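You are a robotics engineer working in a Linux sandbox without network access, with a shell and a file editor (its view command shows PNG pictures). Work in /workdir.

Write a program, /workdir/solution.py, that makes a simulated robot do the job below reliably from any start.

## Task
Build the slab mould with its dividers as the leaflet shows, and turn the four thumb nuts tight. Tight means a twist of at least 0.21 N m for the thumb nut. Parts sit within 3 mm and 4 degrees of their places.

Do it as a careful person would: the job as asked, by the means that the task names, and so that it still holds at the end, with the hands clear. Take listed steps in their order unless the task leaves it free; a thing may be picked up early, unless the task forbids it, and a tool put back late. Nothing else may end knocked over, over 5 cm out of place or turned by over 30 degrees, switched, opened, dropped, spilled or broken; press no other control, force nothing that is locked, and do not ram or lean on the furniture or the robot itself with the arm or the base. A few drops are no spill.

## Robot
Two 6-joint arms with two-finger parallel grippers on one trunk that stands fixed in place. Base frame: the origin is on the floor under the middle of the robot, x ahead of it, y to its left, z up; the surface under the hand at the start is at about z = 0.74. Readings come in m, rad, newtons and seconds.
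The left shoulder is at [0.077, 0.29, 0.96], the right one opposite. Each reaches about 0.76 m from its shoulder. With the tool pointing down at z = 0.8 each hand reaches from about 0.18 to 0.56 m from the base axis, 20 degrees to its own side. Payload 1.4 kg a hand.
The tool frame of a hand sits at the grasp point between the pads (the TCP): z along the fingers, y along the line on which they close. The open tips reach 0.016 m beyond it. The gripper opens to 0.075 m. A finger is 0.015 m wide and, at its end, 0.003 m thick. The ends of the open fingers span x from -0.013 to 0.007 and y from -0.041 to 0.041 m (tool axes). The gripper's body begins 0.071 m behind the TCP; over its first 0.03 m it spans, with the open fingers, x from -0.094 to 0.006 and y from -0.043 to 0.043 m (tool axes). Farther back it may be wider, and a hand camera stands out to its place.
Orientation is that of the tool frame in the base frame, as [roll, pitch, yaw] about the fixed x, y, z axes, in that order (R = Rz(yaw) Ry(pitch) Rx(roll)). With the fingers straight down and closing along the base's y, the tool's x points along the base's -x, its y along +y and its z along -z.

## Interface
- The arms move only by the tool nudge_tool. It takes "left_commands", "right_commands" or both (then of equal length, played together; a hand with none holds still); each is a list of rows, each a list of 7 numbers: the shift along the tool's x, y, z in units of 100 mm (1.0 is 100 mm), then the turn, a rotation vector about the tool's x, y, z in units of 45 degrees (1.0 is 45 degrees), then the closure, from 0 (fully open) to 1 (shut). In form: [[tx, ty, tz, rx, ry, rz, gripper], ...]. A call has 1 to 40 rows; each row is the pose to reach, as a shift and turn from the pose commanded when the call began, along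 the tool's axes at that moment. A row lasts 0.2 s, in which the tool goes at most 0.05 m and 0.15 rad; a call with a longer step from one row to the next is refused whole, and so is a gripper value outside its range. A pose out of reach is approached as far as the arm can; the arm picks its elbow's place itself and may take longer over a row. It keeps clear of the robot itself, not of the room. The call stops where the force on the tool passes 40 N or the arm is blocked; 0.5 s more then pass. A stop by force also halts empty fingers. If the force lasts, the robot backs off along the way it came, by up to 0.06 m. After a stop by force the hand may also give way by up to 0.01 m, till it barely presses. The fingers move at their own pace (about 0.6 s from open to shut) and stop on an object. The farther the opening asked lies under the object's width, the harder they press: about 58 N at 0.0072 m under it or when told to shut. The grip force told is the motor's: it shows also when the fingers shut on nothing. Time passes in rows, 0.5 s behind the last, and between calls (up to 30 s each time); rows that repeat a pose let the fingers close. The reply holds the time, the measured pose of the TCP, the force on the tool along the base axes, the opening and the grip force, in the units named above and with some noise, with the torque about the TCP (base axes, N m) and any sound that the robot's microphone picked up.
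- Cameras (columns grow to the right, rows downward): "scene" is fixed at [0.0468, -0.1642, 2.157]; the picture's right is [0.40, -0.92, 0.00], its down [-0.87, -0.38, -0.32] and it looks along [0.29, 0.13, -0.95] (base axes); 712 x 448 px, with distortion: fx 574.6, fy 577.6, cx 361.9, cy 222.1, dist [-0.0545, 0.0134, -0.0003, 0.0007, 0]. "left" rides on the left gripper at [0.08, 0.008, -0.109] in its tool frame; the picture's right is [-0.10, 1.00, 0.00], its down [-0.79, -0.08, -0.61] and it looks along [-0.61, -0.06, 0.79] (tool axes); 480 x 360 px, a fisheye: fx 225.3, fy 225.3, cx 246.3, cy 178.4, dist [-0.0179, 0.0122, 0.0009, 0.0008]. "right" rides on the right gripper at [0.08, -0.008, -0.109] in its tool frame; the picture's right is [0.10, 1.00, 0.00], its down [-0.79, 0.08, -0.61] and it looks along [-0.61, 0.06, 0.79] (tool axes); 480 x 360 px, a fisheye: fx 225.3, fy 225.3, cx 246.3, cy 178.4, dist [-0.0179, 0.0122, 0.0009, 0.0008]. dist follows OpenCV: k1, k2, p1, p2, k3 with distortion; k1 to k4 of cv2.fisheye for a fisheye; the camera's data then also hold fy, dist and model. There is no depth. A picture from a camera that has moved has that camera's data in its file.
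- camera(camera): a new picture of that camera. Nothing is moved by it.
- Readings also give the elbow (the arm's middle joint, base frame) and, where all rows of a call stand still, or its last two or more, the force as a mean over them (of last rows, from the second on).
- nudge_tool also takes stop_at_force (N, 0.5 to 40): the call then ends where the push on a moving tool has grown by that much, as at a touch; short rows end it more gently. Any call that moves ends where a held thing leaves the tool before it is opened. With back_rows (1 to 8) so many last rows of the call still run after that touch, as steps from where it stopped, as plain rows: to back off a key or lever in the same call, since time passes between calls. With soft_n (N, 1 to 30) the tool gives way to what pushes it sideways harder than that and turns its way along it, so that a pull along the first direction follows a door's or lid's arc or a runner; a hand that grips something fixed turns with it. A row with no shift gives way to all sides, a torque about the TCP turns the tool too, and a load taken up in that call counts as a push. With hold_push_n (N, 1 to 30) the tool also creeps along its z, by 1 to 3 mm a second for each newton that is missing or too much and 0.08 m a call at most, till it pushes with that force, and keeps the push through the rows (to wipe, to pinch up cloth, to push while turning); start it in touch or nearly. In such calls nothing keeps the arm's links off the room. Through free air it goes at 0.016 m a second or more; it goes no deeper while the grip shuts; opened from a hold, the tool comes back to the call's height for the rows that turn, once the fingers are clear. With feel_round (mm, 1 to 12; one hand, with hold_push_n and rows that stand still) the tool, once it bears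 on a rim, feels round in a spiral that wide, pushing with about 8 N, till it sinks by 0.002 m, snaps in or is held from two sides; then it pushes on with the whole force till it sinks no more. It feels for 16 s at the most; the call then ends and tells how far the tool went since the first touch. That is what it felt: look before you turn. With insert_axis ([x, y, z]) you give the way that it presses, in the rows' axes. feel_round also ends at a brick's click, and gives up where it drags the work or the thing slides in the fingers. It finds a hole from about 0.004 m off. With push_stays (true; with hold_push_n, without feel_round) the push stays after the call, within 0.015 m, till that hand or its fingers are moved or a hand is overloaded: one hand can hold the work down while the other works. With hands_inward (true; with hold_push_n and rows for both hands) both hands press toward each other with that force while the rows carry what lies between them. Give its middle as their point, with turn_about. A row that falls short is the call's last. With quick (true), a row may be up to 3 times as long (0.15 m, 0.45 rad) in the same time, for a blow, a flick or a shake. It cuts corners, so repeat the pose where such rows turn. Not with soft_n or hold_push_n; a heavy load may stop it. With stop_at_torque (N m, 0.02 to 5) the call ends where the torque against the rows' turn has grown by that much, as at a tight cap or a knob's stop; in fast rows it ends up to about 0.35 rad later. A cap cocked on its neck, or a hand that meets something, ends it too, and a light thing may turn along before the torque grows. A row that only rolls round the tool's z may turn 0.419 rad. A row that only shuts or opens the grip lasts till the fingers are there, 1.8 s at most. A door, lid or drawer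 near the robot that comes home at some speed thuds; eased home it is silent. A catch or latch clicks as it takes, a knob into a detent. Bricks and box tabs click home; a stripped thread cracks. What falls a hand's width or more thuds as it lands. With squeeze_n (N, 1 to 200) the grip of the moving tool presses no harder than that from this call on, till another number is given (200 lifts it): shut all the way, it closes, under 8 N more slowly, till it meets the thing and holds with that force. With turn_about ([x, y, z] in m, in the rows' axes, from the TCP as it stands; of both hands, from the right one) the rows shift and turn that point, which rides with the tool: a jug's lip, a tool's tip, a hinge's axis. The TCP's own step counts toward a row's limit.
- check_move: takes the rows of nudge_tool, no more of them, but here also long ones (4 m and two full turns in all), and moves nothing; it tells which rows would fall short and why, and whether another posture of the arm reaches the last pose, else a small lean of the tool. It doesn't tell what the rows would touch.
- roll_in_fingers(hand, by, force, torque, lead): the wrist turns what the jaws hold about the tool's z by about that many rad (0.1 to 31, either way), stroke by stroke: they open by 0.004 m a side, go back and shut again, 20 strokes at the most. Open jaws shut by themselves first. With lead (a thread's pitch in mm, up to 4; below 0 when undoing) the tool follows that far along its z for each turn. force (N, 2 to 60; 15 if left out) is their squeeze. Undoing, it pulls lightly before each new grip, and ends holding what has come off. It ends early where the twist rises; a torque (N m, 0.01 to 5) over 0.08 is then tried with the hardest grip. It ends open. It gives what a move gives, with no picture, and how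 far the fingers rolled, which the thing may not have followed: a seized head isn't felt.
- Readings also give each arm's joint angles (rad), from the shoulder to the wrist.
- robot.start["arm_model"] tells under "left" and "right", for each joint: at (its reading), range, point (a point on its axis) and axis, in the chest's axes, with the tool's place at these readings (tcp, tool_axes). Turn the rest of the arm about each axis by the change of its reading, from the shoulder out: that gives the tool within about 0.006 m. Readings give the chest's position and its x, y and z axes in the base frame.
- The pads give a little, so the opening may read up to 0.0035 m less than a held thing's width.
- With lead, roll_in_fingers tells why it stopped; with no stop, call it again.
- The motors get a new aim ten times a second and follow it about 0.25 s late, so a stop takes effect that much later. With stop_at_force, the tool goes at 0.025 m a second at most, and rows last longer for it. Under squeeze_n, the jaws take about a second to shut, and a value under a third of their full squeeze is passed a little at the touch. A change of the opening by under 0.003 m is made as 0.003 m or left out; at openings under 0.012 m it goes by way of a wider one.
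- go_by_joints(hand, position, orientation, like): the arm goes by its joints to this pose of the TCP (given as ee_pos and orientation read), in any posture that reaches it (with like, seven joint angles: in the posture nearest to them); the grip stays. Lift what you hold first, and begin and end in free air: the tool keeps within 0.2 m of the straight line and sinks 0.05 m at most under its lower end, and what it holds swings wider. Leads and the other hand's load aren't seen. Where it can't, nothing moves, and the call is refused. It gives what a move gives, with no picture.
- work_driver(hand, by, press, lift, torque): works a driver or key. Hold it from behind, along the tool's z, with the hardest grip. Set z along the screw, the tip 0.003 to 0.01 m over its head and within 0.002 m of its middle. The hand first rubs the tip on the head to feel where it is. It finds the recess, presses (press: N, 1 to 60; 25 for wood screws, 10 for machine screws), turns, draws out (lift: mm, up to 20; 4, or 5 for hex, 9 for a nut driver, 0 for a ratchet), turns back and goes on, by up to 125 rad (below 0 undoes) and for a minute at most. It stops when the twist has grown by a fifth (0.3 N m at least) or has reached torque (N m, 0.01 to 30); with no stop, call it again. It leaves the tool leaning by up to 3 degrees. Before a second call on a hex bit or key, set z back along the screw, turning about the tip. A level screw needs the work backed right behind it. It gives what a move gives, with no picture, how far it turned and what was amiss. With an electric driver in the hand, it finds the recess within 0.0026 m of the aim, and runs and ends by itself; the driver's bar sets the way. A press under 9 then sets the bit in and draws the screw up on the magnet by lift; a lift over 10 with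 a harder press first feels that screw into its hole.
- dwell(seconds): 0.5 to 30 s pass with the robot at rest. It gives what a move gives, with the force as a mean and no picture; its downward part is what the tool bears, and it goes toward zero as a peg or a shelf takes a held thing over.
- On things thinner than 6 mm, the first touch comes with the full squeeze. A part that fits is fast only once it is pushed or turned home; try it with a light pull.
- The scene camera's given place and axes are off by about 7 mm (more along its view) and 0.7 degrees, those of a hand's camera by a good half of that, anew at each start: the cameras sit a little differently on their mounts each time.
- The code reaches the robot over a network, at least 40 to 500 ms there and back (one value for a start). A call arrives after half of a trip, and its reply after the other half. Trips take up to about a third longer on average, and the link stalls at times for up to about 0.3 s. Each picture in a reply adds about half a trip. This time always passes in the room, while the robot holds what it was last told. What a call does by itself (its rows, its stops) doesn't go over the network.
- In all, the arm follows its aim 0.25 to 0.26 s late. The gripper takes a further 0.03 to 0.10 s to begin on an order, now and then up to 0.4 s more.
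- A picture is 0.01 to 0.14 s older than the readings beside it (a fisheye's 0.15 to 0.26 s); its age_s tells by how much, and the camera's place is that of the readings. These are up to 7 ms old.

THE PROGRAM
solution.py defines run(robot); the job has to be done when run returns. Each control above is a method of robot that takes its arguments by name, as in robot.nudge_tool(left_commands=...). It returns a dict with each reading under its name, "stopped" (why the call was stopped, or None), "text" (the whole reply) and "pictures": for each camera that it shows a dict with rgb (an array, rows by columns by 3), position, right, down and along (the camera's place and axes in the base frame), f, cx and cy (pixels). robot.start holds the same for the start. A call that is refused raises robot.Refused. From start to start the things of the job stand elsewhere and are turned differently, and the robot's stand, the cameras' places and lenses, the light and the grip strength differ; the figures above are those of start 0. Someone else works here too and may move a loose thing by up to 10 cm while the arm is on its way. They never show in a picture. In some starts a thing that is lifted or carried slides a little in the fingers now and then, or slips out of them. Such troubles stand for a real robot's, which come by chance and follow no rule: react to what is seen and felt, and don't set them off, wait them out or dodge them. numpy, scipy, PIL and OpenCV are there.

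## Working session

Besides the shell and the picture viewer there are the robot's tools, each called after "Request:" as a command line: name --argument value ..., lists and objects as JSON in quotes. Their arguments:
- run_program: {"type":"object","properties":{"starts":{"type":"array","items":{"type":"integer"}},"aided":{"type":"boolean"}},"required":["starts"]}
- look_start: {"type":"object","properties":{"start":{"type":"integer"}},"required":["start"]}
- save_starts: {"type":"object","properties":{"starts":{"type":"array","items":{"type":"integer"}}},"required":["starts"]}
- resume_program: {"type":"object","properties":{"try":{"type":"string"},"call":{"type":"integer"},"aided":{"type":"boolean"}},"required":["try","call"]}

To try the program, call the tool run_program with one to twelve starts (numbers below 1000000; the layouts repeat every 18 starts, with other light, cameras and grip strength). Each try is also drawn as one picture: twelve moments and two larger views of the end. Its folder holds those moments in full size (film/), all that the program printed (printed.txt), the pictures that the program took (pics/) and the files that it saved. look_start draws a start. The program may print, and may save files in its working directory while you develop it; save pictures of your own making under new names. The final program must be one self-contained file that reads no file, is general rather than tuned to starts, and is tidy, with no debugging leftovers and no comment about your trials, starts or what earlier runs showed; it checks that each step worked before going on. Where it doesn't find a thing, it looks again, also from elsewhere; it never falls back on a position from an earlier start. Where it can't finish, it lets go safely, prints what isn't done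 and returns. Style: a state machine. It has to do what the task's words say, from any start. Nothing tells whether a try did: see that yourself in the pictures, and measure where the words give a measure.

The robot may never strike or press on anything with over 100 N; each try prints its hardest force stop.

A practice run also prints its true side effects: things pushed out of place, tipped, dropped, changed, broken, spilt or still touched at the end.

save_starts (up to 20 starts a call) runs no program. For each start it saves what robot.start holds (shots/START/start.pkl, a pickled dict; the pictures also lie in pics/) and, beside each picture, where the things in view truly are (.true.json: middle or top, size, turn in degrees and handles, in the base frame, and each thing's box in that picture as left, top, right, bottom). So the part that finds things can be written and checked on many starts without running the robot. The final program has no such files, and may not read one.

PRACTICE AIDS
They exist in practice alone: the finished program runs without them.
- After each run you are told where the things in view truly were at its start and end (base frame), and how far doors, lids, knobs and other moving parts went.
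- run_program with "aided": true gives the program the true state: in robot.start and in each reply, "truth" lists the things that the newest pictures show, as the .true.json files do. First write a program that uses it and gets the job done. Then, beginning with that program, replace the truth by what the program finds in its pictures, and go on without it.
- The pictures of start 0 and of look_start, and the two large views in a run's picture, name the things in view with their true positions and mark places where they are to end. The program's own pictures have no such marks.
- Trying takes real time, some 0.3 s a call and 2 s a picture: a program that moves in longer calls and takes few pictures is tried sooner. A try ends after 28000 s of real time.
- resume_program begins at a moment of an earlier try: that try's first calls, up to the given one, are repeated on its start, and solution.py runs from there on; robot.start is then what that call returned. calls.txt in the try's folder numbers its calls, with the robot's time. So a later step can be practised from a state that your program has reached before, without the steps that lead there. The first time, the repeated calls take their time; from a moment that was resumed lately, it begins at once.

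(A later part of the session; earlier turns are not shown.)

```bash
cd /workdir && cat src/h_hand.py
```

```text
# ---------------------------------------------------------------- handling parts

SURVEY = [(0.36, 0.10, 0.99, -10, 20, WIDEST), (0.48, 0.27, 0.97, 0, 30, 0.04), (0.32, 0.33, 0.99, 0, 0, 0.0)]
IN_HAND = sigma((2, 0.2, 2), (0.3, 1.5, 0.3))
CREEP = sigma((1, 0.03, 1), (0.05, 0.7, 0.05))
SET_DOWN = sigma((3, 3, 0.3), (0.2, 0.2, 2))
IN_SEAT = sigma((1, 1, 2), (1, 1, 0.5))
WIDE_SEARCH = (24, 16, 12, 8, 5, 3, 2.5)
AMPLE_TORQUE = 0.36


def between_pads(T):
    """A part's pose in the tool's frame once the pads have squared it up."""
    for _ in range(3):
        T = frame(turn=np.cross(T[:3, 1] * np.sign(T[1, 1]), Y)) @ T
    return slide(Y, -T[1, 3]) @ T


def upright(T, level):
    return planar(T[0, 3], T[1, 3], level, yaw_of(T))


class Handler(Planner):
    """Takes things, watches them in the hand and sets them in their places."""

    def survey_views(self):
        views = []
        for arm in self.arms:
            for x, y, z, yaw, pitch, arm.opening in SURVEY:
                self.travel(arm, arm.posture(planar(x, y * arm.side, z, yaw * arm.side * DEG) @ spin(Y, -pitch * DEG) @ DOWN))
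                views.append(self.kept(self.photograph(arm, gauge=arm.opening > 0)))
        return views + [self.kept(self.photograph())]

    def face(self, arm, points, **options):
        """Takes an empty hand to where its camera sees the points."""
        self.travel(arm, self.viewpoint(arm, points, **options))

    def search(self, thing):
        """Finds a thing that has moved: round its last place first, then all over the table."""
        last = thing.world()
        points = apply(upright(last, TABLE), np.stack(grid([-0.1, 0, 0.1], [-0.1, 0, 0.1], [0.02]), 1))
        views = [self.kept(self.photograph())]
        for arm in sorted(self.arms, key=lambda arm: norm(arm.root[:3, 3] - last[:3, 3])):
            self.face(arm, points, nearest=0.22)
            views.append(self.kept(self.photograph(arm)))
            self.observe(views[-1:], skip=self.family(thing))
            if self.locate(thing, views, around(thing, 0.27)):
                return
        views = self.survey_views()
        self.observe(views, within=3, skip=self.family(thing))
        if not self.locate(thing, views):
            raise Trouble(f"the {thing.shape.name} is not in sight")

    # ------------------------------------------------------------ taking and letting go

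    def come_down(self, arm, thing, pose, opening, lift=LIFT):
        """Brings the hand from above to a pose in the thing's frame, looking at the thing on the way."""
        whole = thing.chain()[-1]
        arm.opening = opening
        self.travel(arm, arm.posture(raised(thing.world() @ pose, lift)))
        for height in (0.6 * lift, 0):
            self.belief.loosen(whole, LYING_DOUBT)
            if (whole if thing.shape is STUD else thing) not in self.look(arm):
                self.missing.append(whole if thing.shape is STUD else thing)
                raise Trouble(f"the {thing.shape.name} is not where it was")
            self.straight(arm, raised(thing.world() @ pose, height))
        self.settle(arm, thing.world() @ pose, 1.5 * MM, 2)

    def shut_on(self, arms, shape):
        self.grip(arms, 0)
        note("gripped", [round(arm.width / MM, 1) for arm in arms])  #dbg
        if any(not -3.6 * MM < arm.width - thickness(shape) < 3 * MM for arm in arms):
            raise Trouble(f"the {shape.name} is not between the fingers")

    def pick_up(self, grasp):
        arm, thing = grasp.arm, grasp.thing
        self.come_down(arm, thing, grasp.reach, grasp.opening)
        T = inv(arm.T) @ thing.world() @ grasp.reach @ inv(grasp.hold)
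        self.shut_on([arm], thing.shape)
        if thing.shape is NUT:
            T = T @ spin(Z, yaw_of(grasp.hold))
        thing.parent, thing.T, arm.held = arm, between_pads(T), thing
        self.belief.loosen(thing, IN_HAND, keep=0)
        self.straight(arm, raised(arm.T, LIFT))

    def watch(self, arm, *cameras):
        """Looks at the held part and at what lies round it."""
        part, before = arm.held, arm.held.T
        self.belief.loosen(part, CREEP)
        seen = self.look(arm, *cameras)
        note("  in hand", (twist(inv(before) @ part.T) / sigma(1, 1)).round(1))  #dbg
        if part not in seen:
            raise Trouble(f"the {part.shape.name} is not seen in the hand")

    def bring(self, arm, pose, tolerance=0.7 * MM, tries=3):
        """Brings the held part to a pose."""
        self.settle(arm, pose @ inv(arm.held.T), tolerance, tries)

    def lower(self, arm, *poses, force=14, stride=0.005):
        """Takes the held part through poses till it meets resistance; returns how far it is above the last."""
        self.straight(arm, *(pose @ inv(arm.held.T) for pose in poses), stride=stride, stop_at_force=force)
        corners = arm.held.shape.filling(1)
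        return (apply(arm.held.world(), corners) - apply(poses[-1], corners))[:, 2].mean()

    def let_go(self, arm, parent, lift=LIFT):
        part = arm.held
        self.relax([arm])
        self.grip([arm], thickness(part.shape) + 0.013)
        part.attach(parent)
        arm.held = None
        self.straight(arm, raised(arm.T, lift))

    def set_down(self, arm, place):
        """Stands the held part on the table or on the plate."""
        part = arm.held
        self.travel(arm, arm.posture(raised(place, 0.03) @ inv(part.T)))
        self.watch(arm)
        self.lower(arm, raised(place, 0.008), raised(place, -0.002), force=8, stride=0.01)
        self.let_go(arm, None)
        part.T = upright(part.T, place[2, 3])
        self.belief.loosen(part, SET_DOWN, keep=0)
        if part not in self.look(arm):
            self.missing.append(part)

    # ------------------------------------------------------------ bringing things within reach

    def drag(self, thing, handles, goal):
        """Slides a thing over the table by its handles."""
        grasps_chosen, start = [], thing.world()
        for handle, arms in handles:
            grasp = self.choose_grasp(handle, (goal @ inv(start) @ handle.world())[None], arms=arms)
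            if grasp is None:
                raise Trouble(f"no hand can move the {thing.shape.name}")
            self.come_down(grasp.arm, handle, grasp.reach, grasp.opening)
            grasps_chosen.append(grasp)
        arms, start = [grasp.arm for grasp in grasps_chosen], thing.world()
        self.shut_on(arms, handles[0][0].shape)
        holds = {arm: inv(start) @ arm.T for arm in arms}
        for _ in range(2):
            self.follow({arm: self.line(arm, goal @ holds[arm]) for arm in arms}, stride=0.008, turn=0.03)
            note("dragged", [(arm.lag() / MM).round(1) for arm in arms], [self.reply[arm.hand + "_wrist_force"] for arm in arms])  #dbg
        self.relax(arms)
        thing.T = upright(between(*(arm.T @ inv(holds[arm]) for arm in (arms[0], arms[-1])), 0.5), TABLE)
        self.belief.loosen(thing, 2 * SET_DOWN * [1, 1, 0, 0, 0, 1])
        self.grip(arms, grasps_chosen[0].opening)
        self.follow({arm: self.line(arm, raised(arm.T, LIFT)) for arm in arms}, stride=0.025)
        if not set(self.members(thing)) & set(self.look(*arms, reaches=WIDE_SEARCH)):
            self.missing.append(thing)

    def hook(self, bar, arm, sweep, outcome):
        self.come_down(arm, bar, sweep[0], 0, 0.03)
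        self.straight(arm, *(bar.world() @ sweep[1:]), stride=0.008, turn=0.04)
        self.straight(arm, raised(arm.T, 0.04))
        bar.T = outcome
        self.missing.append(bar)

    # ------------------------------------------------------------ building

    def insert(self, arm, seat, dipped_end):
        """Lowers the held part into its seat, with the other hand's camera looking on."""
        part, other = arm.held, self.other(arm)
        shape, entry = part.shape, ENTRY[arm.held.shape]

        def over(height, shift=0.0, dip=0.0):
            return self.base.world() @ seat @ frame((shift * dipped_end, 0, height), (0, dipped_end * dip / shape.high[0], 0))

        self.travel(arm, arm.posture(over(HOVER[shape]) @ inv(part.T)))
        cameras = [] if shape is NUT else [other]
        if cameras:
            other.opening = 0
            busy = arm.posture(np.array([over(entry + 0.008), over(0)]) @ inv(part.T))
            self.face(other, apply(over(entry + 0.008), shape.filling(1)), busy=busy, facing=over(0)[:3, 1])
        self.belief.loosen(self.base, LYING_DOUBT)
        self.watch(arm, *cameras)
        self.bring(arm, over(entry + 0.008), tries=2)
        self.watch(arm, *cameras)
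        if shape in (END_WALL, BAR, NUT):
            self.bring(arm, over(entry + 0.002), 1 * MM)
            way = [over(entry - 0.009)]
        else:
            self.bring(arm, over(entry + 0.0055, -0.0022, 0.0035))
            way = [over(entry - 0.001, -0.0022, 0.0035), over(entry - 0.001, 0.0035, 0.0035),
                   over(entry - 0.005, 0.003), over(entry - 0.012, 0.001)]
        short = self.lower(arm, *way, force=9, stride=0.002)
        note("entered", round(short / MM, 1), (twist(inv(way[-1]) @ part.world()) / sigma(1, 1)).round(1), (arm.lag() / MM).round(1), self.reply[arm.hand + "_wrist_force"])  #dbg
        self.look(arm, *cameras)  #dbg
        if short > 0.004:
            self.relax([arm])
            self.straight(arm, over(HOVER[shape]) @ inv(part.T))
            return False
        if shape is not NUT:
            self.relax([arm])
            short = self.lower(arm, over(-0.0015))
            note("lowered", round(short / MM, 1), (twist(inv(over(0)) @ part.world()) / sigma(1, 1)).round(1), (arm.lag() / MM).round(1), self.reply[arm.hand + "_wrist_force"])  #dbg
        self.let_go(arm, self.base, 0.012 if shape is NUT else LIFT)
        return True

    def misfit(self, part, seat):
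        """How far the part's corners lie from where they belong, in the base's frame."""
        corners = part.shape.filling(1)
        return apply(part.T, corners) - apply(seat, corners)

    def twist_felt(self, arm):
        return self.reply[arm.hand + "_ft_torque"][2]

    def screw_down(self, nut):
        """Runs the nut down with a light grip, then tightens it with a firm one; returns the twist that it took."""
        arm, stroke = self.choose_strokes(nut)
        arm.opening = 0.042
        if norm(arm.T[:2, 3] - nut.world()[:2, 3]) < 0.02:
            self.straight(arm, raised(arm.T, 0.02))
        self.come_down(arm, nut, inv(nut.T) @ stroke[0], 0.042, 0.025)
        turned = 0
        while turned < 9 * 2 * np.pi:
            self.grip([arm], 0, squeeze=14)
            if abs(arm.width - thickness(NUT)) > 4 * MM:
                raise Trouble("the thumb nut is not between the fingers")
            cut = self.follow({arm: arm.posture(raised(self.base.world() @ stroke, -1.5 * MM))}, turn=0.33, quick=True, stop_at_torque=0.12)
            reached = np.argmin(norm(arm.posture(self.base.world() @ stroke) - arm.q))
            turned += reached * 5 * DEG
            felt = self.twist_felt(arm)
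            note("stroke", round(turned / 2 / np.pi, 2), cut, felt, ((arm.aimed() - arm.q) * 1e3).round())  #dbg
            self.grip([arm], 0.042)
            self.follow({arm: arm.posture(self.base.world() @ stroke[reached::-1])}, turn=0.4, quick=True)
            if cut or felt > 0.15:
                felt = self.tighten(arm, stroke)
                if felt >= AMPLE_TORQUE:
                    self.straight(arm, raised(arm.T, 0.03))
                    return felt
        raise Trouble("the thumb nut does not get tight")

    def tighten(self, arm, stroke):
        """Turns on in small steps until the twist is ample; returns the twist felt."""
        first = max(len(stroke) // 2 - 5, 0)
        self.follow({arm: arm.posture(self.base.world() @ stroke[:first + 1])}, turn=0.4, quick=True)
        self.grip([arm], 0)
        angle = felt = 0
        while felt < AMPLE_TORQUE and angle < 30 * DEG:
            angle += (2 if felt < 0.12 else 0.7) * DEG
            self.follow({arm: arm.posture(self.base.world() @ between(stroke[first], stroke[first + 1], angle / (5 * DEG)))[None]})
            felt = self.twist_felt(arm)
            note("  tighten", round(angle / DEG, 1), felt, ((arm.aimed() - arm.q) * 1e3).round(), round(yaw_of(arm.T) / DEG, 1))  #dbg
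        self.relax([arm])
        self.grip([arm], 0.042)
        if felt < AMPLE_TORQUE:
            self.follow({arm: arm.posture(self.base.world() @ stroke[first::-1])}, turn=0.4, quick=True)
        return felt
```

```bash
cd /workdir && cat src/i_job.py dev.py lg.sh; cat dry.sh; cat t15.py; cat fake.py; ls runs
```

```text
# ---------------------------------------------------------------- the job as a state machine

MOST_TROUBLES = 3


class Job(Handler):
    """Each state is a method that does one step, checks it and names the next state."""

    def __init__(self, robot):
        super().__init__(robot)
        self.state, self.troubles = "survey", 0
        self.grasp = self.seat = self.goal = None
        self.arranged, self.twists = [], {}

    def work(self):
        while self.state:
            checkpoint(self)  #dbg
            try:
                self.state = getattr(self, self.state)()
            except (Trouble, self.robot.Refused) as trouble:
                note("TROUBLE", self.state, trouble)  #dbg
                print(f"{self.state}: {trouble}")
                return

    def survey(self):
        self.take_stock(self.survey_views())
        return "choose"

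    def choose(self):
        """Decides what comes next."""
        if self.missing:
            return "find"
        if len(self.arranged) < 3:
            return "arrange"
        for nut in self.things:
            if nut.shape is NUT and nut.parent is self.base and nut not in self.twists:
                return "screw"
        shape = next((shape for shape in SEATS if self.empty_seats(shape)), None)
        if shape is None:
            return "finish"
        parts = self.loose(shape)
        options = [grasp for grasp in map(self.grasp_for_seat, parts[:1] if shape in (END_WALL, BAR) else parts) if grasp]
        self.grasp = min(options, key=lambda grasp: grasp.cost, default=None)
        if self.grasp and (self.grasp.cost < 6 or shape not in (END_WALL, BAR)):
            self.seat = inv(self.base.world()) @ self.grasp.place
            return "pick"
        self.goal = self.choose_hook(parts[0]) if shape is BAR else None
        if self.goal:
            return "fetch"
        regrasp = self.grasp_for_regrasp(parts[0]) if shape in (END_WALL, BAR, NUT) else None
        if regrasp is None and self.grasp is None:
            raise Trouble(f"no hand can take the {shape.name}")
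        self.seat = None if regrasp else inv(self.base.world()) @ self.grasp.place
        self.grasp = regrasp or self.grasp
        return "pick"

    def find(self):
        thing = self.missing[0].chain()[-1]
        self.search(thing)
        self.missing = [node for node in self.missing if node not in self.family(thing)]
        return "choose"

    def arrange(self):
        """Draws the base and then the racks within reach, putting nuts aside that lie in the way."""
        thing = [thing for thing in self.things if thing is self.base or thing.shape in RACK_LOADS][len(self.arranged)]
        if self.goal is None:
            self.goal = self.base_goal() if thing is self.base else self.rack_goal(thing)
        if self.goal is not None:
            note("goal", thing.shape.name, thing.T[:2, 3].round(3), round(yaw_of(thing.T) / DEG), self.goal[:2, 3].round(3), round(yaw_of(self.goal) / DEG))  #dbg
            nuts, way = self.nuts_in_way(thing, self.goal)
            if nuts:
                self.grasp, self.seat = self.grasp_for_parking(nuts[0], way), None
                if self.grasp is None:
                    raise Trouble("there is no place to put a thumb nut aside")
                return "pick"
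            if thing is self.base:
                studs = sorted((Node(frame((x * MM, y * MM, 0)), thing, STUD) for x, y in STUDS), key=lambda stud: stud.world()[0, 3])
                handles = list(zip(sorted(studs[:2], key=lambda stud: -stud.world()[1, 3]), ([arm] for arm in self.arms)))
            else:
                handles = [(min(self.members(thing), key=lambda part: part.world()[0, 3]), None)]
            self.drag(thing, handles, self.goal)
        self.goal = None
        self.arranged.append(thing)
        return "choose"

    def fetch(self):
        self.hook(self.loose(BAR)[0], *self.goal)
        self.goal = None
        return "choose"

    def pick(self):
        g = self.grasp  #dbg
        note("grasp", g.thing.shape.name, g.thing.world()[:2, 3].round(3), g.arm.hand, "cost", round(g.cost, 1), "along", round(g.hold[0, 3] / MM), "tilt", round(180 - tilt_of(g.hold) / DEG), "lean", round(norm(twist(inv(g.hold) @ g.reach)[3:]) / DEG), "to", g.place[:3, 3].round(3), self.seat is not None)  #dbg
        self.pick_up(self.grasp)
        return "put_down" if self.seat is None else "fit"

    def put_down(self):
        grasp = self.grasp
        self.set_down(grasp.arm, grasp.place @ (spin(Z, yaw_of(grasp.hold)) if grasp.thing.shape is NUT else frame()))
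        return "choose"

    def fit(self):
        seat = self.seat @ spin(Z, yaw_of(self.grasp.hold)) if self.grasp.thing.shape is NUT else self.seat
        if not any(self.insert(self.grasp.arm, seat, end) for end in (1, -1, 1)):
            raise Trouble(f"the {self.grasp.thing.shape.name} does not go in")
        return "check"

    def check(self):
        part = self.grasp.thing
        part.T = raised(self.seat, (THREAD_START - NUT_SEAT) * MM * (part.shape is NUT))
        self.belief.loosen(part, IN_SEAT, keep=0)
        seen = self.look(*self.arms)
        note("checked", part.shape.name, part in seen, (twist(inv(self.seat) @ part.T) / sigma(1, 1)).round(1))  #dbg
        if part not in seen:
            raise Trouble(f"the {part.shape.name} is not seen in its seat")
        return "choose"

    def screw(self):
        nut = next(nut for nut in self.things if nut.shape is NUT and nut.parent is self.base and nut not in self.twists)
        self.twists[nut] = self.screw_down(nut)
        nut.T = upright(nut.T, NUT_SEAT * MM)
        self.belief.loosen(nut, IN_SEAT)
        return "choose"

    def finish(self):
        for arm in self.arms:
            self.travel(arm, self.home(arm))
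        return None


def run(robot):
    Job(robot).work()
import glob,pickle,json,sys,os,time
import numpy as np, cv2
np.set_printoptions(linewidth=200,suppress=True)
LOG=[sys.stdout]; SHOW=[False]; CALLS=[0]
def note(*a): print(f'[{CALLS[0]}]',*a,file=LOG[0],flush=True)
def show(views,fit):
    if not SHOW[0]: return
    for n,T in zip(fit.free,fit.after): n.T=T
    os.makedirs('fits',exist_ok=True); k=len(glob.glob(f'fits/{CALLS[0]:04d}*'))
    cv2.imwrite(f'fits/{CALLS[0]:04d}_{k}.jpg',mont([draw(v,fit,scale=1.5) for v in views],len(views)),[1,88])
    for n,T in zip(fit.free,fit.before): n.T=T
for _f in sorted(glob.glob('/workdir/src/*.py')):
    exec(compile(open(_f).read(),_f,'exec'),globals())
from mont import mont
def draw(view,fit=None,bodies=None,scale=2,gamma=0.7):
    im=(np.clip(view.picture.rgb/1.3,0,1)**gamma*255)[...,::-1].astype('u1').copy()
    im[view.hidden>0.5]=(im[view.hidden>0.5]*np.array([1.25,0.95,0.85])).clip(0,255).astype('u1')
    im=cv2.resize(im,None,fx=scale,fy=scale,interpolation=cv2.INTER_CUBIC)
    def dot(p,c): cv2.circle(im,tuple(np.round(((p+0.5)*scale-0.5)*8).astype(int).tolist()),5,c,-1,cv2.LINE_AA,3)
    if fit is not None:
        for m in fit.marks:
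            if m.view is not view or not len(m.points): continue
            for p,ok,b in zip(view.pixels(apply(m.body.world(),m.points)),m.agree(),m.border):
                dot(p,((0,255,0) if b else (255,255,0)) if ok else ((0,0,255) if b else (255,0,255)))
    elif bodies:
        for b in bodies:
            for p in visible_edges(view,b,bodies)[1]: dot(p,(0,0,255))
    return im
class Tap:
    """counts and records calls"""
    def __init__(s,robot,record=True): s.r=robot; s.start=robot.start; s.Refused=robot.Refused; s.record=record; s.t0=time.time(); s.f=open('replies.pkl','wb'); pickle.dump(('start',{},dict(robot.start)),s.f)
    def __getattr__(s,name):
        def call(**kw):
            r=getattr(s.r,name)(**kw); CALLS[0]+=1; pickle.dump((name,kw,dict(r)),s.f); s.f.flush()
            if name!='camera' and (r.get('stopped') or 'out of reach' in r['text'] or 'sound' in r['text'] or 'heard' in r['text']): note(name,r['text'][:260].replace('\n',' | '),'...',r['text'][-200:].replace('\n',' | '))
            return r
        return call
def records(run):
    f=open(f'/workdir/runs/{run}/replies.pkl','rb'); out=[]
    while True:
        try: out.append(pickle.load(f))
        except EOFError: return out
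class Replay:
    class Refused(Exception): pass
    def __init__(s,run,first=0): s.rec=records(run); s.start=s.rec[0][2]; s.i=first; CALLS[0]=first
    def __getattr__(s,name):
        def call(**kw):
            s.i+=1; CALLS[0]+=1
            if s.i>=len(s.rec) or s.rec[s.i][0]!=name: raise EOFError(f'replay diverged at {s.i}: {name}')
            return s.rec[s.i][2]
        return call

def save_state(job,tag=''):
    r,job.robot=job.robot,None; rep=job.reply; job.reply={k:v for k,v in dict(rep).items() if k!='pictures'}
    os.makedirs('state',exist_ok=True)
    with open(f'state/{CALLS[0]:04d}.pkl','wb') as f: _P(f).dump(job)
    job.robot=r; job.reply=rep; note('==',tag,'t',rep.get('t'))
_SH={k:v for k,v in list(globals().items()) if isinstance(v,Shape)}
class _P(pickle.Pickler):
    def persistent_id(s,o):
        if isinstance(o,Shape):
            for k,v in _SH.items():
                if v is o: return k
class _U(pickle.Unpickler):
    def persistent_load(s,k): return _SH[k]
def load_state(run,call,robot=None):
    job=_U(open(f'/workdir/runs/{run}/state/{call:04d}.pkl','rb')).load(); CALLS[0]=call
    job.robot=robot
    return job

SAVE=[False]; STOP=[None]
def checkpoint(job):
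    if SAVE[0]: save_state(job,job.state)
    if STOP[0] and STOP[0](job): raise KeyboardInterrupt
def go(robot,resume=None,stop=None,prep=None):
    """dev entry: resume=(run,call)"""
    LOG[0]=open('log.txt','w'); SHOW[0]=True; SAVE[0]=True; STOP[0]=stop
    if resume: job=load_state(*resume); job.robot=Tap(robot)
    else: job=Job(Tap(robot))
    if prep: prep(job)
    try: job.work()
    except KeyboardInterrupt: pass
    return job
# usage: lg.sh RUN [tail]   compact log
grep -v "candidate\|  locate\|  base \|fingers\|viewpoint\|  miss \|] fit \|== choose\|== arrange\|  in hand" /workdir/runs/$1/log.txt | cut -c1-${3:-230} | tail -n ${2:-40}
export OMP_NUM_THREADS=1 OPENBLAS_NUM_THREADS=1; (python3 t15.py 0 1 2 3 4 5 6 7 8 > v/d0.txt 2>&1 & python3 t15.py 9 10 11 12 13 14 15 16 17 > v/d1.txt 2>&1; wait); tail -n 12 v/d0.txt v/d1.txt
# offline dry run of the planner on true layouts
from fake import *
LOG[0]=open('/dev/null','w')
def dry(n):
    st=fake(n,Job); st.first_places={t:t.world() for t in st.things}; st.map_table([]) if 0 else None
    c=np.vstack([apply(t.world(),t.shape.filling(1)) for t in st.things])[:,:2]; st.patch=c.min(0),c.max(0)
    x,y=max((t.T[0,3],t.T[1,3]) for t in st.things if t.shape is BAR)
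    st.obstacles=FURNITURE+[Node(frame((x+0.028,y,TABLE),(0,12*DEG,0)),shape=Shape('leaflet',boxes=[(0,99,-225,225,0,330)]))]
    out=[]; ims=[paint(canvas(),sorted(st.things,key=lambda t:t.world()[2,3]))]; slow=0
    def drag(thing,handles,goal):
        for h,arms in handles:
            g=st.choose_grasp(h,(goal@inv(thing.world())@h.world())[None],arms=arms)
            if g is None: raise Trouble('no handle')
        out.append(f'drag {thing.shape.name} {((goal-thing.T)[:2,3]/MM).round()} {wrap(yaw_of(goal)-yaw_of(thing.T))/DEG:.0f} ->{goal[:2,3].round(3)}'); thing.T=goal
    st.drag=drag; state='choose'
    try:
      for k in range(90):
        t0=time.time()
        if state in('choose','arrange'):
            if state=='choose' and len(st.arranged)==3 and not st.loose(NUT) and len(st.twists)==len([t for t in st.things if t.shape is NUT]): break
            state=getattr(st,state)()
            if len(st.arranged)==3 and len(ims)==1: ims.append(paint(canvas(),sorted(st.things,key=lambda t:t.world()[2,3])))
        elif state=='pick':
            g=st.grasp; lean=norm(twist(inv(g.hold)@g.reach)[3:])/DEG
            if st.seat is None or g.cost>2.5: out.append(f"{'stage ' if st.seat is None else ''}{g.thing.shape.name[:5]} {g.cost:.1f}"+(f' lean{lean:.0f}' if lean>1 else ''))
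            g.thing.parent,g.thing.T=(None,g.place) if st.seat is None else (st.base,st.seat); state='choose'
        elif state=='fetch':
            b=st.loose(BAR)[0]; a,sw,o=st.goal; out.append(f'hook {a.hand[0]} {wrap(yaw_of(o)-yaw_of(b.T))/DEG:.0f} p{180-tilt_of(sw[0])/DEG:.0f}'); b.T=o; st.goal=None; state='choose'
        elif state=='screw':
            nut=next(t for t in st.things if t.shape is NUT and t.parent is st.base and t not in st.twists); a,s=st.choose_strokes(nut); st.twists[nut]=1
            out.append(f'{len(s)*5}/{180-tilt_of(s[0])/DEG:.0f}'); state='choose'
        else: break
        slow=max(slow,time.time()-t0)
    except Trouble as e: out.append(f'TROUBLE {e}')
    print(n,f'[{slow:.0f}s]',' | '.join(out),flush=True); cv2.imwrite(f'v/dry{n}.png',np.hstack(ims))
for n in map(int,sys.argv[1:]): dry(n)
from dev import *
from lay import true_things,canvas,paint,px
class FakeRobot:
    def __init__(s,n): s.start=pickle.load(open(f'/workdir/shots/{n}/start.pkl','rb'))
def fake(n,cls=None):
    st=(cls or Handler)(FakeRobot(n)); th=true_things(n)
    st.base=[t for t in th if t.shape is BASE][0]
    for rack,loads in RACK_LOADS.items():
        parts=[t for t in th if t.shape in [s for s,_ in loads]]
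        c=np.mean([t.T[:3,3] for t in parts],0); yaw=yaw_of(parts[0].T)
        if len(parts)<4: print('rack incomplete',n)
        r=Node(planar(c[0],c[1],TABLE,yaw),None,rack); th.append(r)
        for t in parts: t.attach(r)
    st.things=th
    for a in st.arms: a.q=st.home(a); a.aim=forward(a.root,a.q)[6]; a.T=a.frames(a.q)[6]
    return st
002_start1
003_start0
004_start0
005_start13
005_start3
006_start13
007_start3
008_start13
009_start13
010_start1
010_start11
010_start15
010_start4
010_start6
010_start8
011_start11
012_start11
013_start11
014_start0
014_start12
014_start15
014_start5
```

```bash
cd /workdir && bash lg.sh 014_start0 400 200 | head -230
```

```text
[0] == survey t 0.0
[13] goal base [ 0.458 -0.006] 90 [ 0.413 -0.006] 90
[13] == pick t 14.8
[13] grasp thumb nut [ 0.318 -0.142] right cost 0.3 along 0 tilt 5 lean 0 to [ 0.344 -0.182  0.74 ] False
[19] gripped [26.6]
[20] == put_down t 40.4
[23] nudge_tool t: 44.9 | left_ee_pos: [0.3208, 0.3285, 0.9913] | left_orientation: [3.138, 0.001, -3.136] | left_wrist_force: [0.5, 0.4, -0.1] | left_ft_torque: [0.01, 0.03, 0.01] | left_gripper_widt
[27] goal base [ 0.457 -0.005] 90 [ 0.413 -0.006] 90
[38] gripped [5.4, 5.4]
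[39] dragged [array([-13.6,   2.7,  -2.8]), array([-12.2,  -0.3,  -1.4])] [[3.9, 2.4, 4.7], [3.7, -1.3, 2.5]]
[40] dragged [array([-13. ,   3.7,  -2.7]), array([-12.1,  -1.1,  -0.2])] [[4.8, -0.6, 3.8], [0.7, -1.8, 2.4]]
[45] == pick t 72.0
[45] grasp end wall [0.523 0.192] left cost 1.6 along -18 tilt 30 lean 0 to [ 0.415 -0.116  0.754] True
[51] gripped [22.7]
[52] == fit t 83.1
[65] entered -0.3 [-1.8 -1.  -0.3 -0.1  0.1 -0.3] [-1.9  1.  -0. ] [-0.3, 1.3, -1.2]
[69] lowered 2.8 [ 0.2 -0.4  1.3  0.  -0.   0.1] [-2.2  0.4 -1.7] [-0.1, -0.9, 5.0]
[72] == check t 113.0
[74] checked end wall True [-0.3 -1.2  1.9 -0.3 -0.  -0. ]
[74] == pick t 113.0
[74] grasp end wall [0.572 0.296] left cost 0.7 along -9 tilt 15 lean 0 to [0.533 0.215 0.74 ] False
[81] gripped [22.7]
[82] == put_down t 126.8
[89] == pick t 137.0
[89] grasp end wall [0.533 0.214] left cost 1.4 along -15 tilt 5 lean 0 to [0.414 0.104 0.754] True
[97] gripped [22.7]
[98] == fit t 153.3
[109] entered 1.2 [ 0.6  0.9  1.2  0.2  0.1 -0.2] [-3.3  0.1 -0.8] [0.9, 0.0, -1.1]
[113] lowered 3.1 [ 0.7  0.5  1.6  0.2 -0.1  0.1] [-1.7  0.1 -4.1] [4.7, -2.1, 6.7]
[116] == check t 181.3
[118] checked end wall True [-0.4  0.9  2.4  0.1 -0.1 -0.1]
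[118] == pick t 181.3
[118] grasp side wall [ 0.434 -0.304] right cost 0.3 along -1 tilt 10 lean 0 to [ 0.34  -0.006  0.754] True
[125] gripped [7.2]
[126] == fit t 193.6
[139] entered 1.6 [-0.8 -0.4  1.6 -0.4  0.3 -0.4] [ 0.5 -0.2 -0.7] [0.6, 0.7, -0.5]
[143] lowered 3.3 [-0.3 -0.3  1.8 -0.2  0.1 -0. ] [-0.5 -1.2 -2.7] [0.7, -0.3, 5.9]
[146] == check t 228.5
[148] checked side wall True [ 0.  -0.1  1.4  0.2 -0.2  0. ]
[148] == pick t 228.5
[148] grasp side wall [ 0.476 -0.288] right cost 1.0 along -11 tilt 25 lean 0 to [ 0.489 -0.006  0.754] True
[155] gripped [7.2]
[156] == fit t 243.5
[169] entered -1.6 [-2.2 -0.9 -1.6 -0.3  0.7 -0.1] [-0.4  0.8  0.1] [1.1, 0.4, -0.7]
[173] lowered 3.7 [ 0.5  0.3  2.2 -0.1 -0.2 -0.1] [ 0.2 -1.9 -3.3] [1.1, 1.4, 2.9]
[176] == check t 277.2
[178] checked side wall True [0.  0.4 1.7 0.  0.  0. ]
[178] == pick t 277.2
[178] grasp long divider [ 0.519 -0.273] right cost 0.3 along -1 tilt 10 lean 0 to [ 0.391 -0.006  0.754] True
[185] gripped [3.2]
[186] == fit t 291.8
[199] entered -0.3 [-2.2 -0.6 -0.3 -0.3  0.8 -0.4] [ 0.   0.6 -0.2] [-0.6, -0.7, -0.4]
[203] lowered 3.3 [ 0.  -0.2  1.8 -0.1  0.2 -0.2] [ 0.1 -1.6 -2.6] [-0.5, -0.8, 2.4]
[206] == check t 323.5
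[208] checked long divider True [-0.8 -0.1  2.6  0.2 -0.   0. ]
[208] == pick t 323.5
[208] grasp long divider [ 0.561 -0.256] right cost 0.6 along 1 tilt 5 lean 0 to [ 0.439 -0.006  0.754] True
[216] gripped [3.2]
[217] == fit t 337.2
[228] entered 2.4 [-1.6 -0.3  2.4 -0.2  0.7  0.5] [ 1.3 -1.1 -2.4] [-0.8, -0.2, -0.4]
[232] lowered 4.1 [-0.4 -0.   2.6  0.   0.1  0.4] [-0.4 -2.1 -3. ] [-0.2, 0.7, 0.4]
[235] == check t 361.0
[237] checked long divider True [0.9 0.  2.7 0.2 0.1 0.3]
[237] == pick t 361.0
[237] grasp short divider [0.34  0.174] left cost 0.3 along 1 tilt 10 lean 0 to [0.414 0.054 0.754] True
[243] gripped [3.2]
[244] == fit t 372.9
[257] entered 2.5 [-1.1 -0.8  2.5 -0.2  0.6  0.5] [-3.   0.4 -1.7] [-0.3, 0.1, 0.2]
[261] lowered 3.0 [-0.6  0.3  1.5 -0.1  0.2  0.4] [-2.8  1.1 -3.7] [0.7, 0.6, 5.6]
[264] == check t 405.3
[266] checked short divider True [-0.6  1.5  2.5  0.1  0.  -0.6]
[266] == pick t 405.3
[266] grasp short divider [0.345 0.214] left cost 0.3 along 1 tilt 10 lean 0 to [0.414 0.014 0.754] True
[272] gripped [3.2]
[273] == fit t 416.1
[285] entered 1.6 [-1.4 -0.   1.6 -0.6  1.   0.3] [-3.   0.4 -1.6] [-0.7, 0.3, -0.6]
[289] lowered 3.1 [-1.1  0.1  1.6 -0.2  0.3  0.6] [-3.1  0.5 -3.7] [-0.3, -0.8, 2.6]
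[292] == check t 442.7
[294] checked short divider True [-0.2  1.3  2.2 -0.2  0.1  0.2]
[294] == pick t 442.7
[294] grasp short divider [0.35  0.253] left cost 0.4 along 7 tilt 15 lean 0 to [ 0.415 -0.026  0.754] True
[302] gripped [3.2]
[303] == fit t 455.9
[315] entered 1.2 [-0.3 -0.1  1.2 -0.1 -0.1  0.3] [-3.9  0.7 -0.9] [0.5, 0.3, -0.3]
[319] lowered 2.3 [-0.  -0.3  0.8 -0.1  0.1  0.4] [-2.5  0.4 -2.3] [-1.2, 0.6, 3.7]
[322] == check t 483.2
[324] checked short divider True [0.1 1.3 2.  0.1 0.1 0.4]
[324] == pick t 483.2
[324] grasp short divider [0.355 0.293] left cost 0.7 along 8 tilt 20 lean 0 to [ 0.415 -0.066  0.754] True
[330] gripped [3.2]
[331] == fit t 495.4
[343] entered 1.1 [-1.4 -0.8  1.1 -0.2  0.5  0.4] [-3.3 -0.  -1.8] [-1.0, 0.8, 0.1]
[347] lowered 3.1 [-0.7 -0.2  1.6  0.2  0.2  0.5] [-3.1  1.3 -3.9] [0.7, 0.2, 4.5]
[350] == check t 521.9
[352] checked short divider True [-0.5  0.9  2.2 -0.4  0.1  0.3]
[352] == fetch t 521.9
[362] == find t 544.2
[365] == pick t 546.6
[365] grasp clamp bar [ 0.559 -0.012] right cost 1.6 along -25 tilt 30 lean 0 to [ 0.341 -0.006  0.799] True
[373] gripped [16.9]
[374] == fit t 559.3
[386] entered 2.0 [ 0.8 -0.1  2.   0.2 -0.1  0.1] [ 1.2  0.9 -0.8] [-0.7, -0.3, 0.4]
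[390] lowered 3.5 [-0.3  0.1  2.   0.  -0.2  0.2] [ 0.8 -1.2 -3.8] [-1.0, -1.2, 8.9]
[393] == check t 584.7
[395] checked clamp bar True [ 0.9  0.6  2.1 -0.2  0.   0.3]
[395] == fetch t 584.7
[405] == find t 605.2
[408] == find t 611.4
[411] == pick t 621.7
[411] grasp clamp bar [ 0.593 -0.   ] right cost 2.7 along -15 tilt 45 lean 0 to [ 0.489 -0.006  0.799] True
[419] gripped [16.9]
[420] == fit t 638.2
[432] entered 3.0 [ 0.  -0.3  3.   0.  -0.2 -0. ] [ 1.2  0.2 -2.8] [1.3, 0.8, 0.7]
[436] lowered 4.7 [-0.7  0.4  3.2  0.2 -0.1 -0. ] [ 1.1 -1.  -5. ] [-0.1, 0.7, 3.0]
[439] == check t 662.7
[441] checked clamp bar True [-1.3  1.   1.9  0.4  0.1  0. ]
[441] == pick t 662.7
[441] grasp thumb nut [ 0.346 -0.182] right cost 0.2 along 0 tilt 10 lean 0 to [ 0.341 -0.118  0.813] True
[447] gripped [25.9]
[448] == fit t 676.7
[456] entered 2.1 [0.1 0.2 2.1 0.  0.  0.1] [ 1.1 -0.2 -0.5] [-0.1, -0.5, 0.1]
[460] == check t 692.4
[462] checked thumb nut True [-0.  -0.3  5.6  0.   0.  -0. ]
[462] == screw t 692.4
[471] stroke 0.65 None 0.01 [-3.  2. -1. -1.  3. 12.]
[475] stroke 1.31 None 0.03 [-2.  6. -4. -0.  1.  6.]
[479] stroke 1.96 None 0.05 [-5.  9. -8.  5.  1.  7.]
[483] stroke 2.61 None 0.08 [-3.  2. -2. -0.  5.  8.]
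[487] stroke 3.26 None -0.03 [ 0.  6. -4.  3. -3. 18.]
[491] stroke 3.92 None 0.02 [-2.  3. -2.  1.  1. 14.]
[495] stroke 4.57 None 0.03 [-2.  5. -5.  1.  1. 14.]
[499] stroke 5.22 None 0.03 [-3.  3. -1. -2.  3. 17.]
[503] stroke 5.87 None 0.01 [-3.  2. -2. -0.  2. 14.]
[507] nudge_tool t: 805.9 | left_ee_pos: [0.4496, 0.1106, 0.9064] | left_orientation: [-2.543, 0.19, -2.759] | left_wrist_force: [0.9, -0.4, 0.6] | left_ft_torque: [0.03, -0.03, 0.01] | left_gripper_w
[507] stroke 6.06 stopped in row 5 (right hand): the torque grew by the amount asked; the commanded pose is now the measured one -0.03 [0. 0. 0. 0. 0. 0.]
[512]   tighten 2.0 0.09 [-0.  2. -4.  4. -0. 30.] -125.2
[513]   tighten 4.0 0.14 [-1.  5. -9. 10.  1. 32.] -127.0
[514]   tighten 4.7 0.15 [ 0.  2. -4.  4. -0. 28.] -128.1
[515]   tighten 5.4 0.08 [-0.  3. -5.  5. -1. 35.] -128.4
[516]   tighten 7.4 0.17 [-0.  5. -9.  9. -1. 35.] -130.4
[517]   tighten 8.1 0.09 [-1.  0. -1.  2.  1. 36.] -130.9
[518]   tighten 10.1 0.21 [-3.  3. -5.  5.  1. 41.] -132.5
[519]   tighten 10.8 0.2 [-1.  3. -6.  7. -1. 41.] -133.3
[520]   tighten 11.5 0.22 [-1. -0. -2.  2.  2. 35.] -134.4
[521]   tighten 12.2 0.15 [-2.  1. -3.  3.  2. 38.] -134.8
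[522]   tighten 12.9 0.21 [-2.  1. -3.  4.  2. 37.] -135.6
[523]   tighten 13.6 0.19 [-3.  2. -5.  5. -0. 43.] -135.9
[524]   tighten 14.3 0.19 [-1.  4. -8.  8. -3. 44.] -136.7
[525]   tighten 15.0 0.2 [-3.  4. -8.  9. -0. 46.] -137.1
[526]   tighten 15.7 0.25 [-2.  1. -4.  5.  0. 42.] -138.2
[527]   tighten 16.4 0.2 [-1.  2. -6.  7. -2. 43.] -138.8
[528]   tighten 17.1 0.22 [-2.  4. -8.  9. -2. 46.] -139.4
[529]   tighten 17.8 0.31 [ -1.   6. -10.  12.  -2.  48.] -139.9
[530]   tighten 18.5 0.25 [-4.  1. -4.  5.  1. 44.] -140.7
[531]   tighten 19.2 0.24 [-3.  3. -6.  7.  1. 47.] -141.3
[532]   tighten 19.9 0.26 [-1.  5. -9. 10. -1. 48.] -142.1
[533]   tighten 20.6 0.24 [ 0.  3. -6.  7. -3. 44.] -143.1
[534]   tighten 21.3 0.27 [-2.  3. -6.  7. -0. 48.] -143.4
[535]   tighten 22.0 0.24 [-2.  1. -3.  3. -0. 46.] -144.2
[536]   tighten 22.7 0.25 [-1.  2. -4.  5. -0. 48.] -144.9
[537]   tighten 23.4 0.28 [-2.  4. -7.  8. -2. 52.] -145.3
[538]   tighten 24.1 0.29 [-1.  1. -4.  5. -2. 49.] -146.2
[539]   tighten 24.8 0.31 [-1.  4. -7.  8. -2. 47.] -147.0
[540]   tighten 25.5 0.32 [  0.   6. -10.  11.  -2.  46.] -147.8
[541]   tighten 26.2 0.3 [ 0.  3. -7.  7. -2. 47.] -148.5
[542]   tighten 26.9 0.33 [-1.  2. -5.  4. -2. 51.] -148.9
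[543]   tighten 27.6 0.36 [-0.  5. -8.  9. -2. 49.] -149.7
[546] == pick t 857.3
[546] grasp thumb nut [ 0.279 -0.028] left cost 0.2 along 0 tilt 5 lean 0 to [0.341 0.106 0.813] True
[554] gripped [26.3]
[555] == fit t 873.7
[563] entered -0.8 [ 1.8  0.2 -0.8 -0.2 -0.6 -0.1] [ 0.9 -1.7  0.2] [-0.2, 0.0, 1.1]
[567] == check t 890.2
[569] checked thumb nut True [ 0.3  0.3  5.2 -0.1  0.1 -0. ]
[569] == screw t 890.2
[577] stroke 0.67 None 0.06 [ 3. -6.  8. -4. -8. 12.]
[581] stroke 1.33 None 0.05 [ 1. -6.  7. -9.  0. 14.]
[585] stroke 2.0 None 0.01 [ 3. -4.  0.  3. -7. 15.]
[589] stroke 2.67 None 0.04 [ 2. -4.  5. -5. -3. 11.]
[593] stroke 3.33 None 0.05 [ 2. -3.  3. -2. -7. 12.]
[597] stroke 4.0 None 0.07 [ 3. -4.  6. -7. -5. 12.]
[601] stroke 4.67 None 0.04 [ 4. -8.  8. -5. -8. 23.]
[605] stroke 5.33 None 0.05 [  6.  -2.   2.   1. -13.  17.]
[609] stroke 6.0 None 0.1 [ 5. -5.  2.  4. -8. 28.]
[613] nudge_tool t: 1000.5 | left_ee_pos: [0.3405, 0.1072, 0.8292] | left_orientation: [-3.135, 0.038, -1.82] | left_wrist_force: [1.2, 0.2, 2.3] | left_ft_torque: [-0.01, 0.14, -0.09] | left_gripper_
[613] stroke 6.03 stopped in row 3 (left hand): the torque grew by the amount asked; the commanded pose is now the measured one -0.09 [0. 0. 0. 0. 0. 0.]
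[618]   tighten 2.0 0.21 [-3.  7. -9.  5. -2. 38.] 170.4
[619]   tighten 2.7 0.17 [-4.  6. -8.  3. -0. 39.] 169.8
[620]   tighten 3.4 0.14 [-4.  5. -7.  2.  1. 39.] 169.2
[621]   tighten 4.1 0.17 [-4. -2.  3. -9. -0. 40.] 168.5
[622]   tighten 4.8 0.18 [-3.  1. -1. -4. -1. 41.] 167.8
[623]   tighten 5.5 0.2 [-4.  0. -0. -5. -1. 43.] 167.3
[624]   tighten 6.2 0.17 [-4. -0.  0. -6. -1. 46.] 166.8
[625]   tighten 6.9 0.18 [-5.  2. -2. -4.  1. 43.] 166.0
[626]   tighten 7.6 0.21 [-5. -0.  0. -6.  2. 44.] 165.3
[627]   tighten 8.3 0.21 [-5.  0. -0. -5.  2. 44.] 164.6
[628]   tighten 9.0 0.23 [-5.  1. -1. -4.  0. 45.] 163.9
[629]   tighten 9.7 0.24 [-4.  2. -1. -3. -1. 42.] 163.0
[630]   tighten 10.4 0.23 [-5.  2. -3. -3.  1. 47.] 162.7
[631]   tighten 11.1 0.23 [-6.  2. -3. -2.  1. 48.] 162.1
[632]   tighten 11.8 0.24 [-6.  1. -2. -3.  1. 52.] 161.6
[633]   tighten 12.5 0.2 [-6.  3. -5. -1.  1. 53.] 161.0
[634]   tighten 13.2 0.26 [-6.  3. -5.  1.  1. 50.] 160.1
[635]   tighten 13.9 0.36 [-6.  3. -5.  1.  1. 54.] 159.6
[638] == pick t 1033.1
[638] grasp thumb nut [ 0.247 -0.138] right cost 0.4 along 0 tilt 10 lean 0 to [ 0.49  -0.119  0.813] True
[645] gripped [26.3]
[646] == fit t 1045.4
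[654] entered 3.4 [ 0.5 -0.6  3.4 -0.1  0.4 -0.2] [-0.3  1.  -2.1] [0.0, 0.7, -0.4]
[658] == check t 1060.4
[660] checked thumb nut True [-0.1 -0.3  5.9  0.1 -0.1 -0. ]
[660] == screw t 1060.4
[669] stroke 0.65 None 0.02 [-0. -2.  6. -5. -2. 20.]
[673] stroke 1.31 None -0.01 [  2.   1.   7. -11.  -5.  20.]
[677] stroke 1.96 None 0.02 [-1.  7. -3. -0. -5. 18.]
[681] stroke 2.61 None -0.02 [-1.  2.  3. -6. -1. 19.]
[685] stroke 3.26 None 0.0 [-1.  6. -2.  0. -1. 18.]
[689] stroke 3.92 None 0.0 [  0.   3.   6. -10.  -1.  19.]
[693] stroke 4.57 None 0.08 [ 0.  4.  0. -2. -2. 17.]
[697] stroke 5.22 None 0.06 [-2.  7. -1. -1. -1. 15.]
[701] stroke 5.87 None 0.0 [-1.  5.  3. -5. -5. 18.]
[705] nudge_tool t: 1172.1 | left_ee_pos: [0.3433, 0.106, 0.8607] | left_orientation: [3.107, 0.007, 2.775] | left_wrist_force: [-0.9, 0.1, -0.2] | left_ft_torque: [0.03, -0.02, -0.02] | left_gripper_
[705] stroke 6.06 stopped in row 6 (right hand): the torque grew by the amount asked; the commanded pose is now the measured one -0.1 [0. 0. 0. 0. 0. 0.]
[710]   tighten 2.0 0.04 [-1. -5.  5. -3.  9. 26.] -135.6
[711]   tighten 4.0 0.11 [-2.  3. -9.  7.  8. 32.] -137.2
[712]   tighten 6.0 0.09 [-2. -0. -4.  3.  7. 28.] -139.5
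[713]   tighten 8.0 0.09 [-2.  2. -9.  6.  7. 32.] -141.3
[714]   tighten 10.0 0.12 [-2. -1. -2. -0.  6. 29.] -143.4
[715]   tighten 10.7 0.06 [-2.  3. -8.  5.  5. 35.] -143.8
[716]   tighten 12.7 0.11 [ -2.   4. -13.   8.   7.  32.] -146.0
```

```bash
cd /workdir && ls runs/014_start0 runs/014_start0/film; cat runs/014_start0/printed.txt | head -30; ls start0 start0/pics; cat start0/pics/000_scene.true.json | head -c 3000
```

```text
runs/014_start0:
calls.txt
film
film.png
fits
log.txt
pics
printed.txt
replies.pkl
solution.py
state

runs/014_start0/film:
00_0s.png
01_58s.png
02_109s.png
03_161s.png
04_268s.png
05_413s.png
06_605s.png
07_722s.png
08_889s.png
09_1045s.png
10_1279s.png
11_1505s.png
start0:
pics

start0/pics:
000_left.json
000_left.png
000_right.json
000_right.png
000_scene.json
000_scene.pngcat: start0/pics/000_scene.true.json: No such file or directory
```

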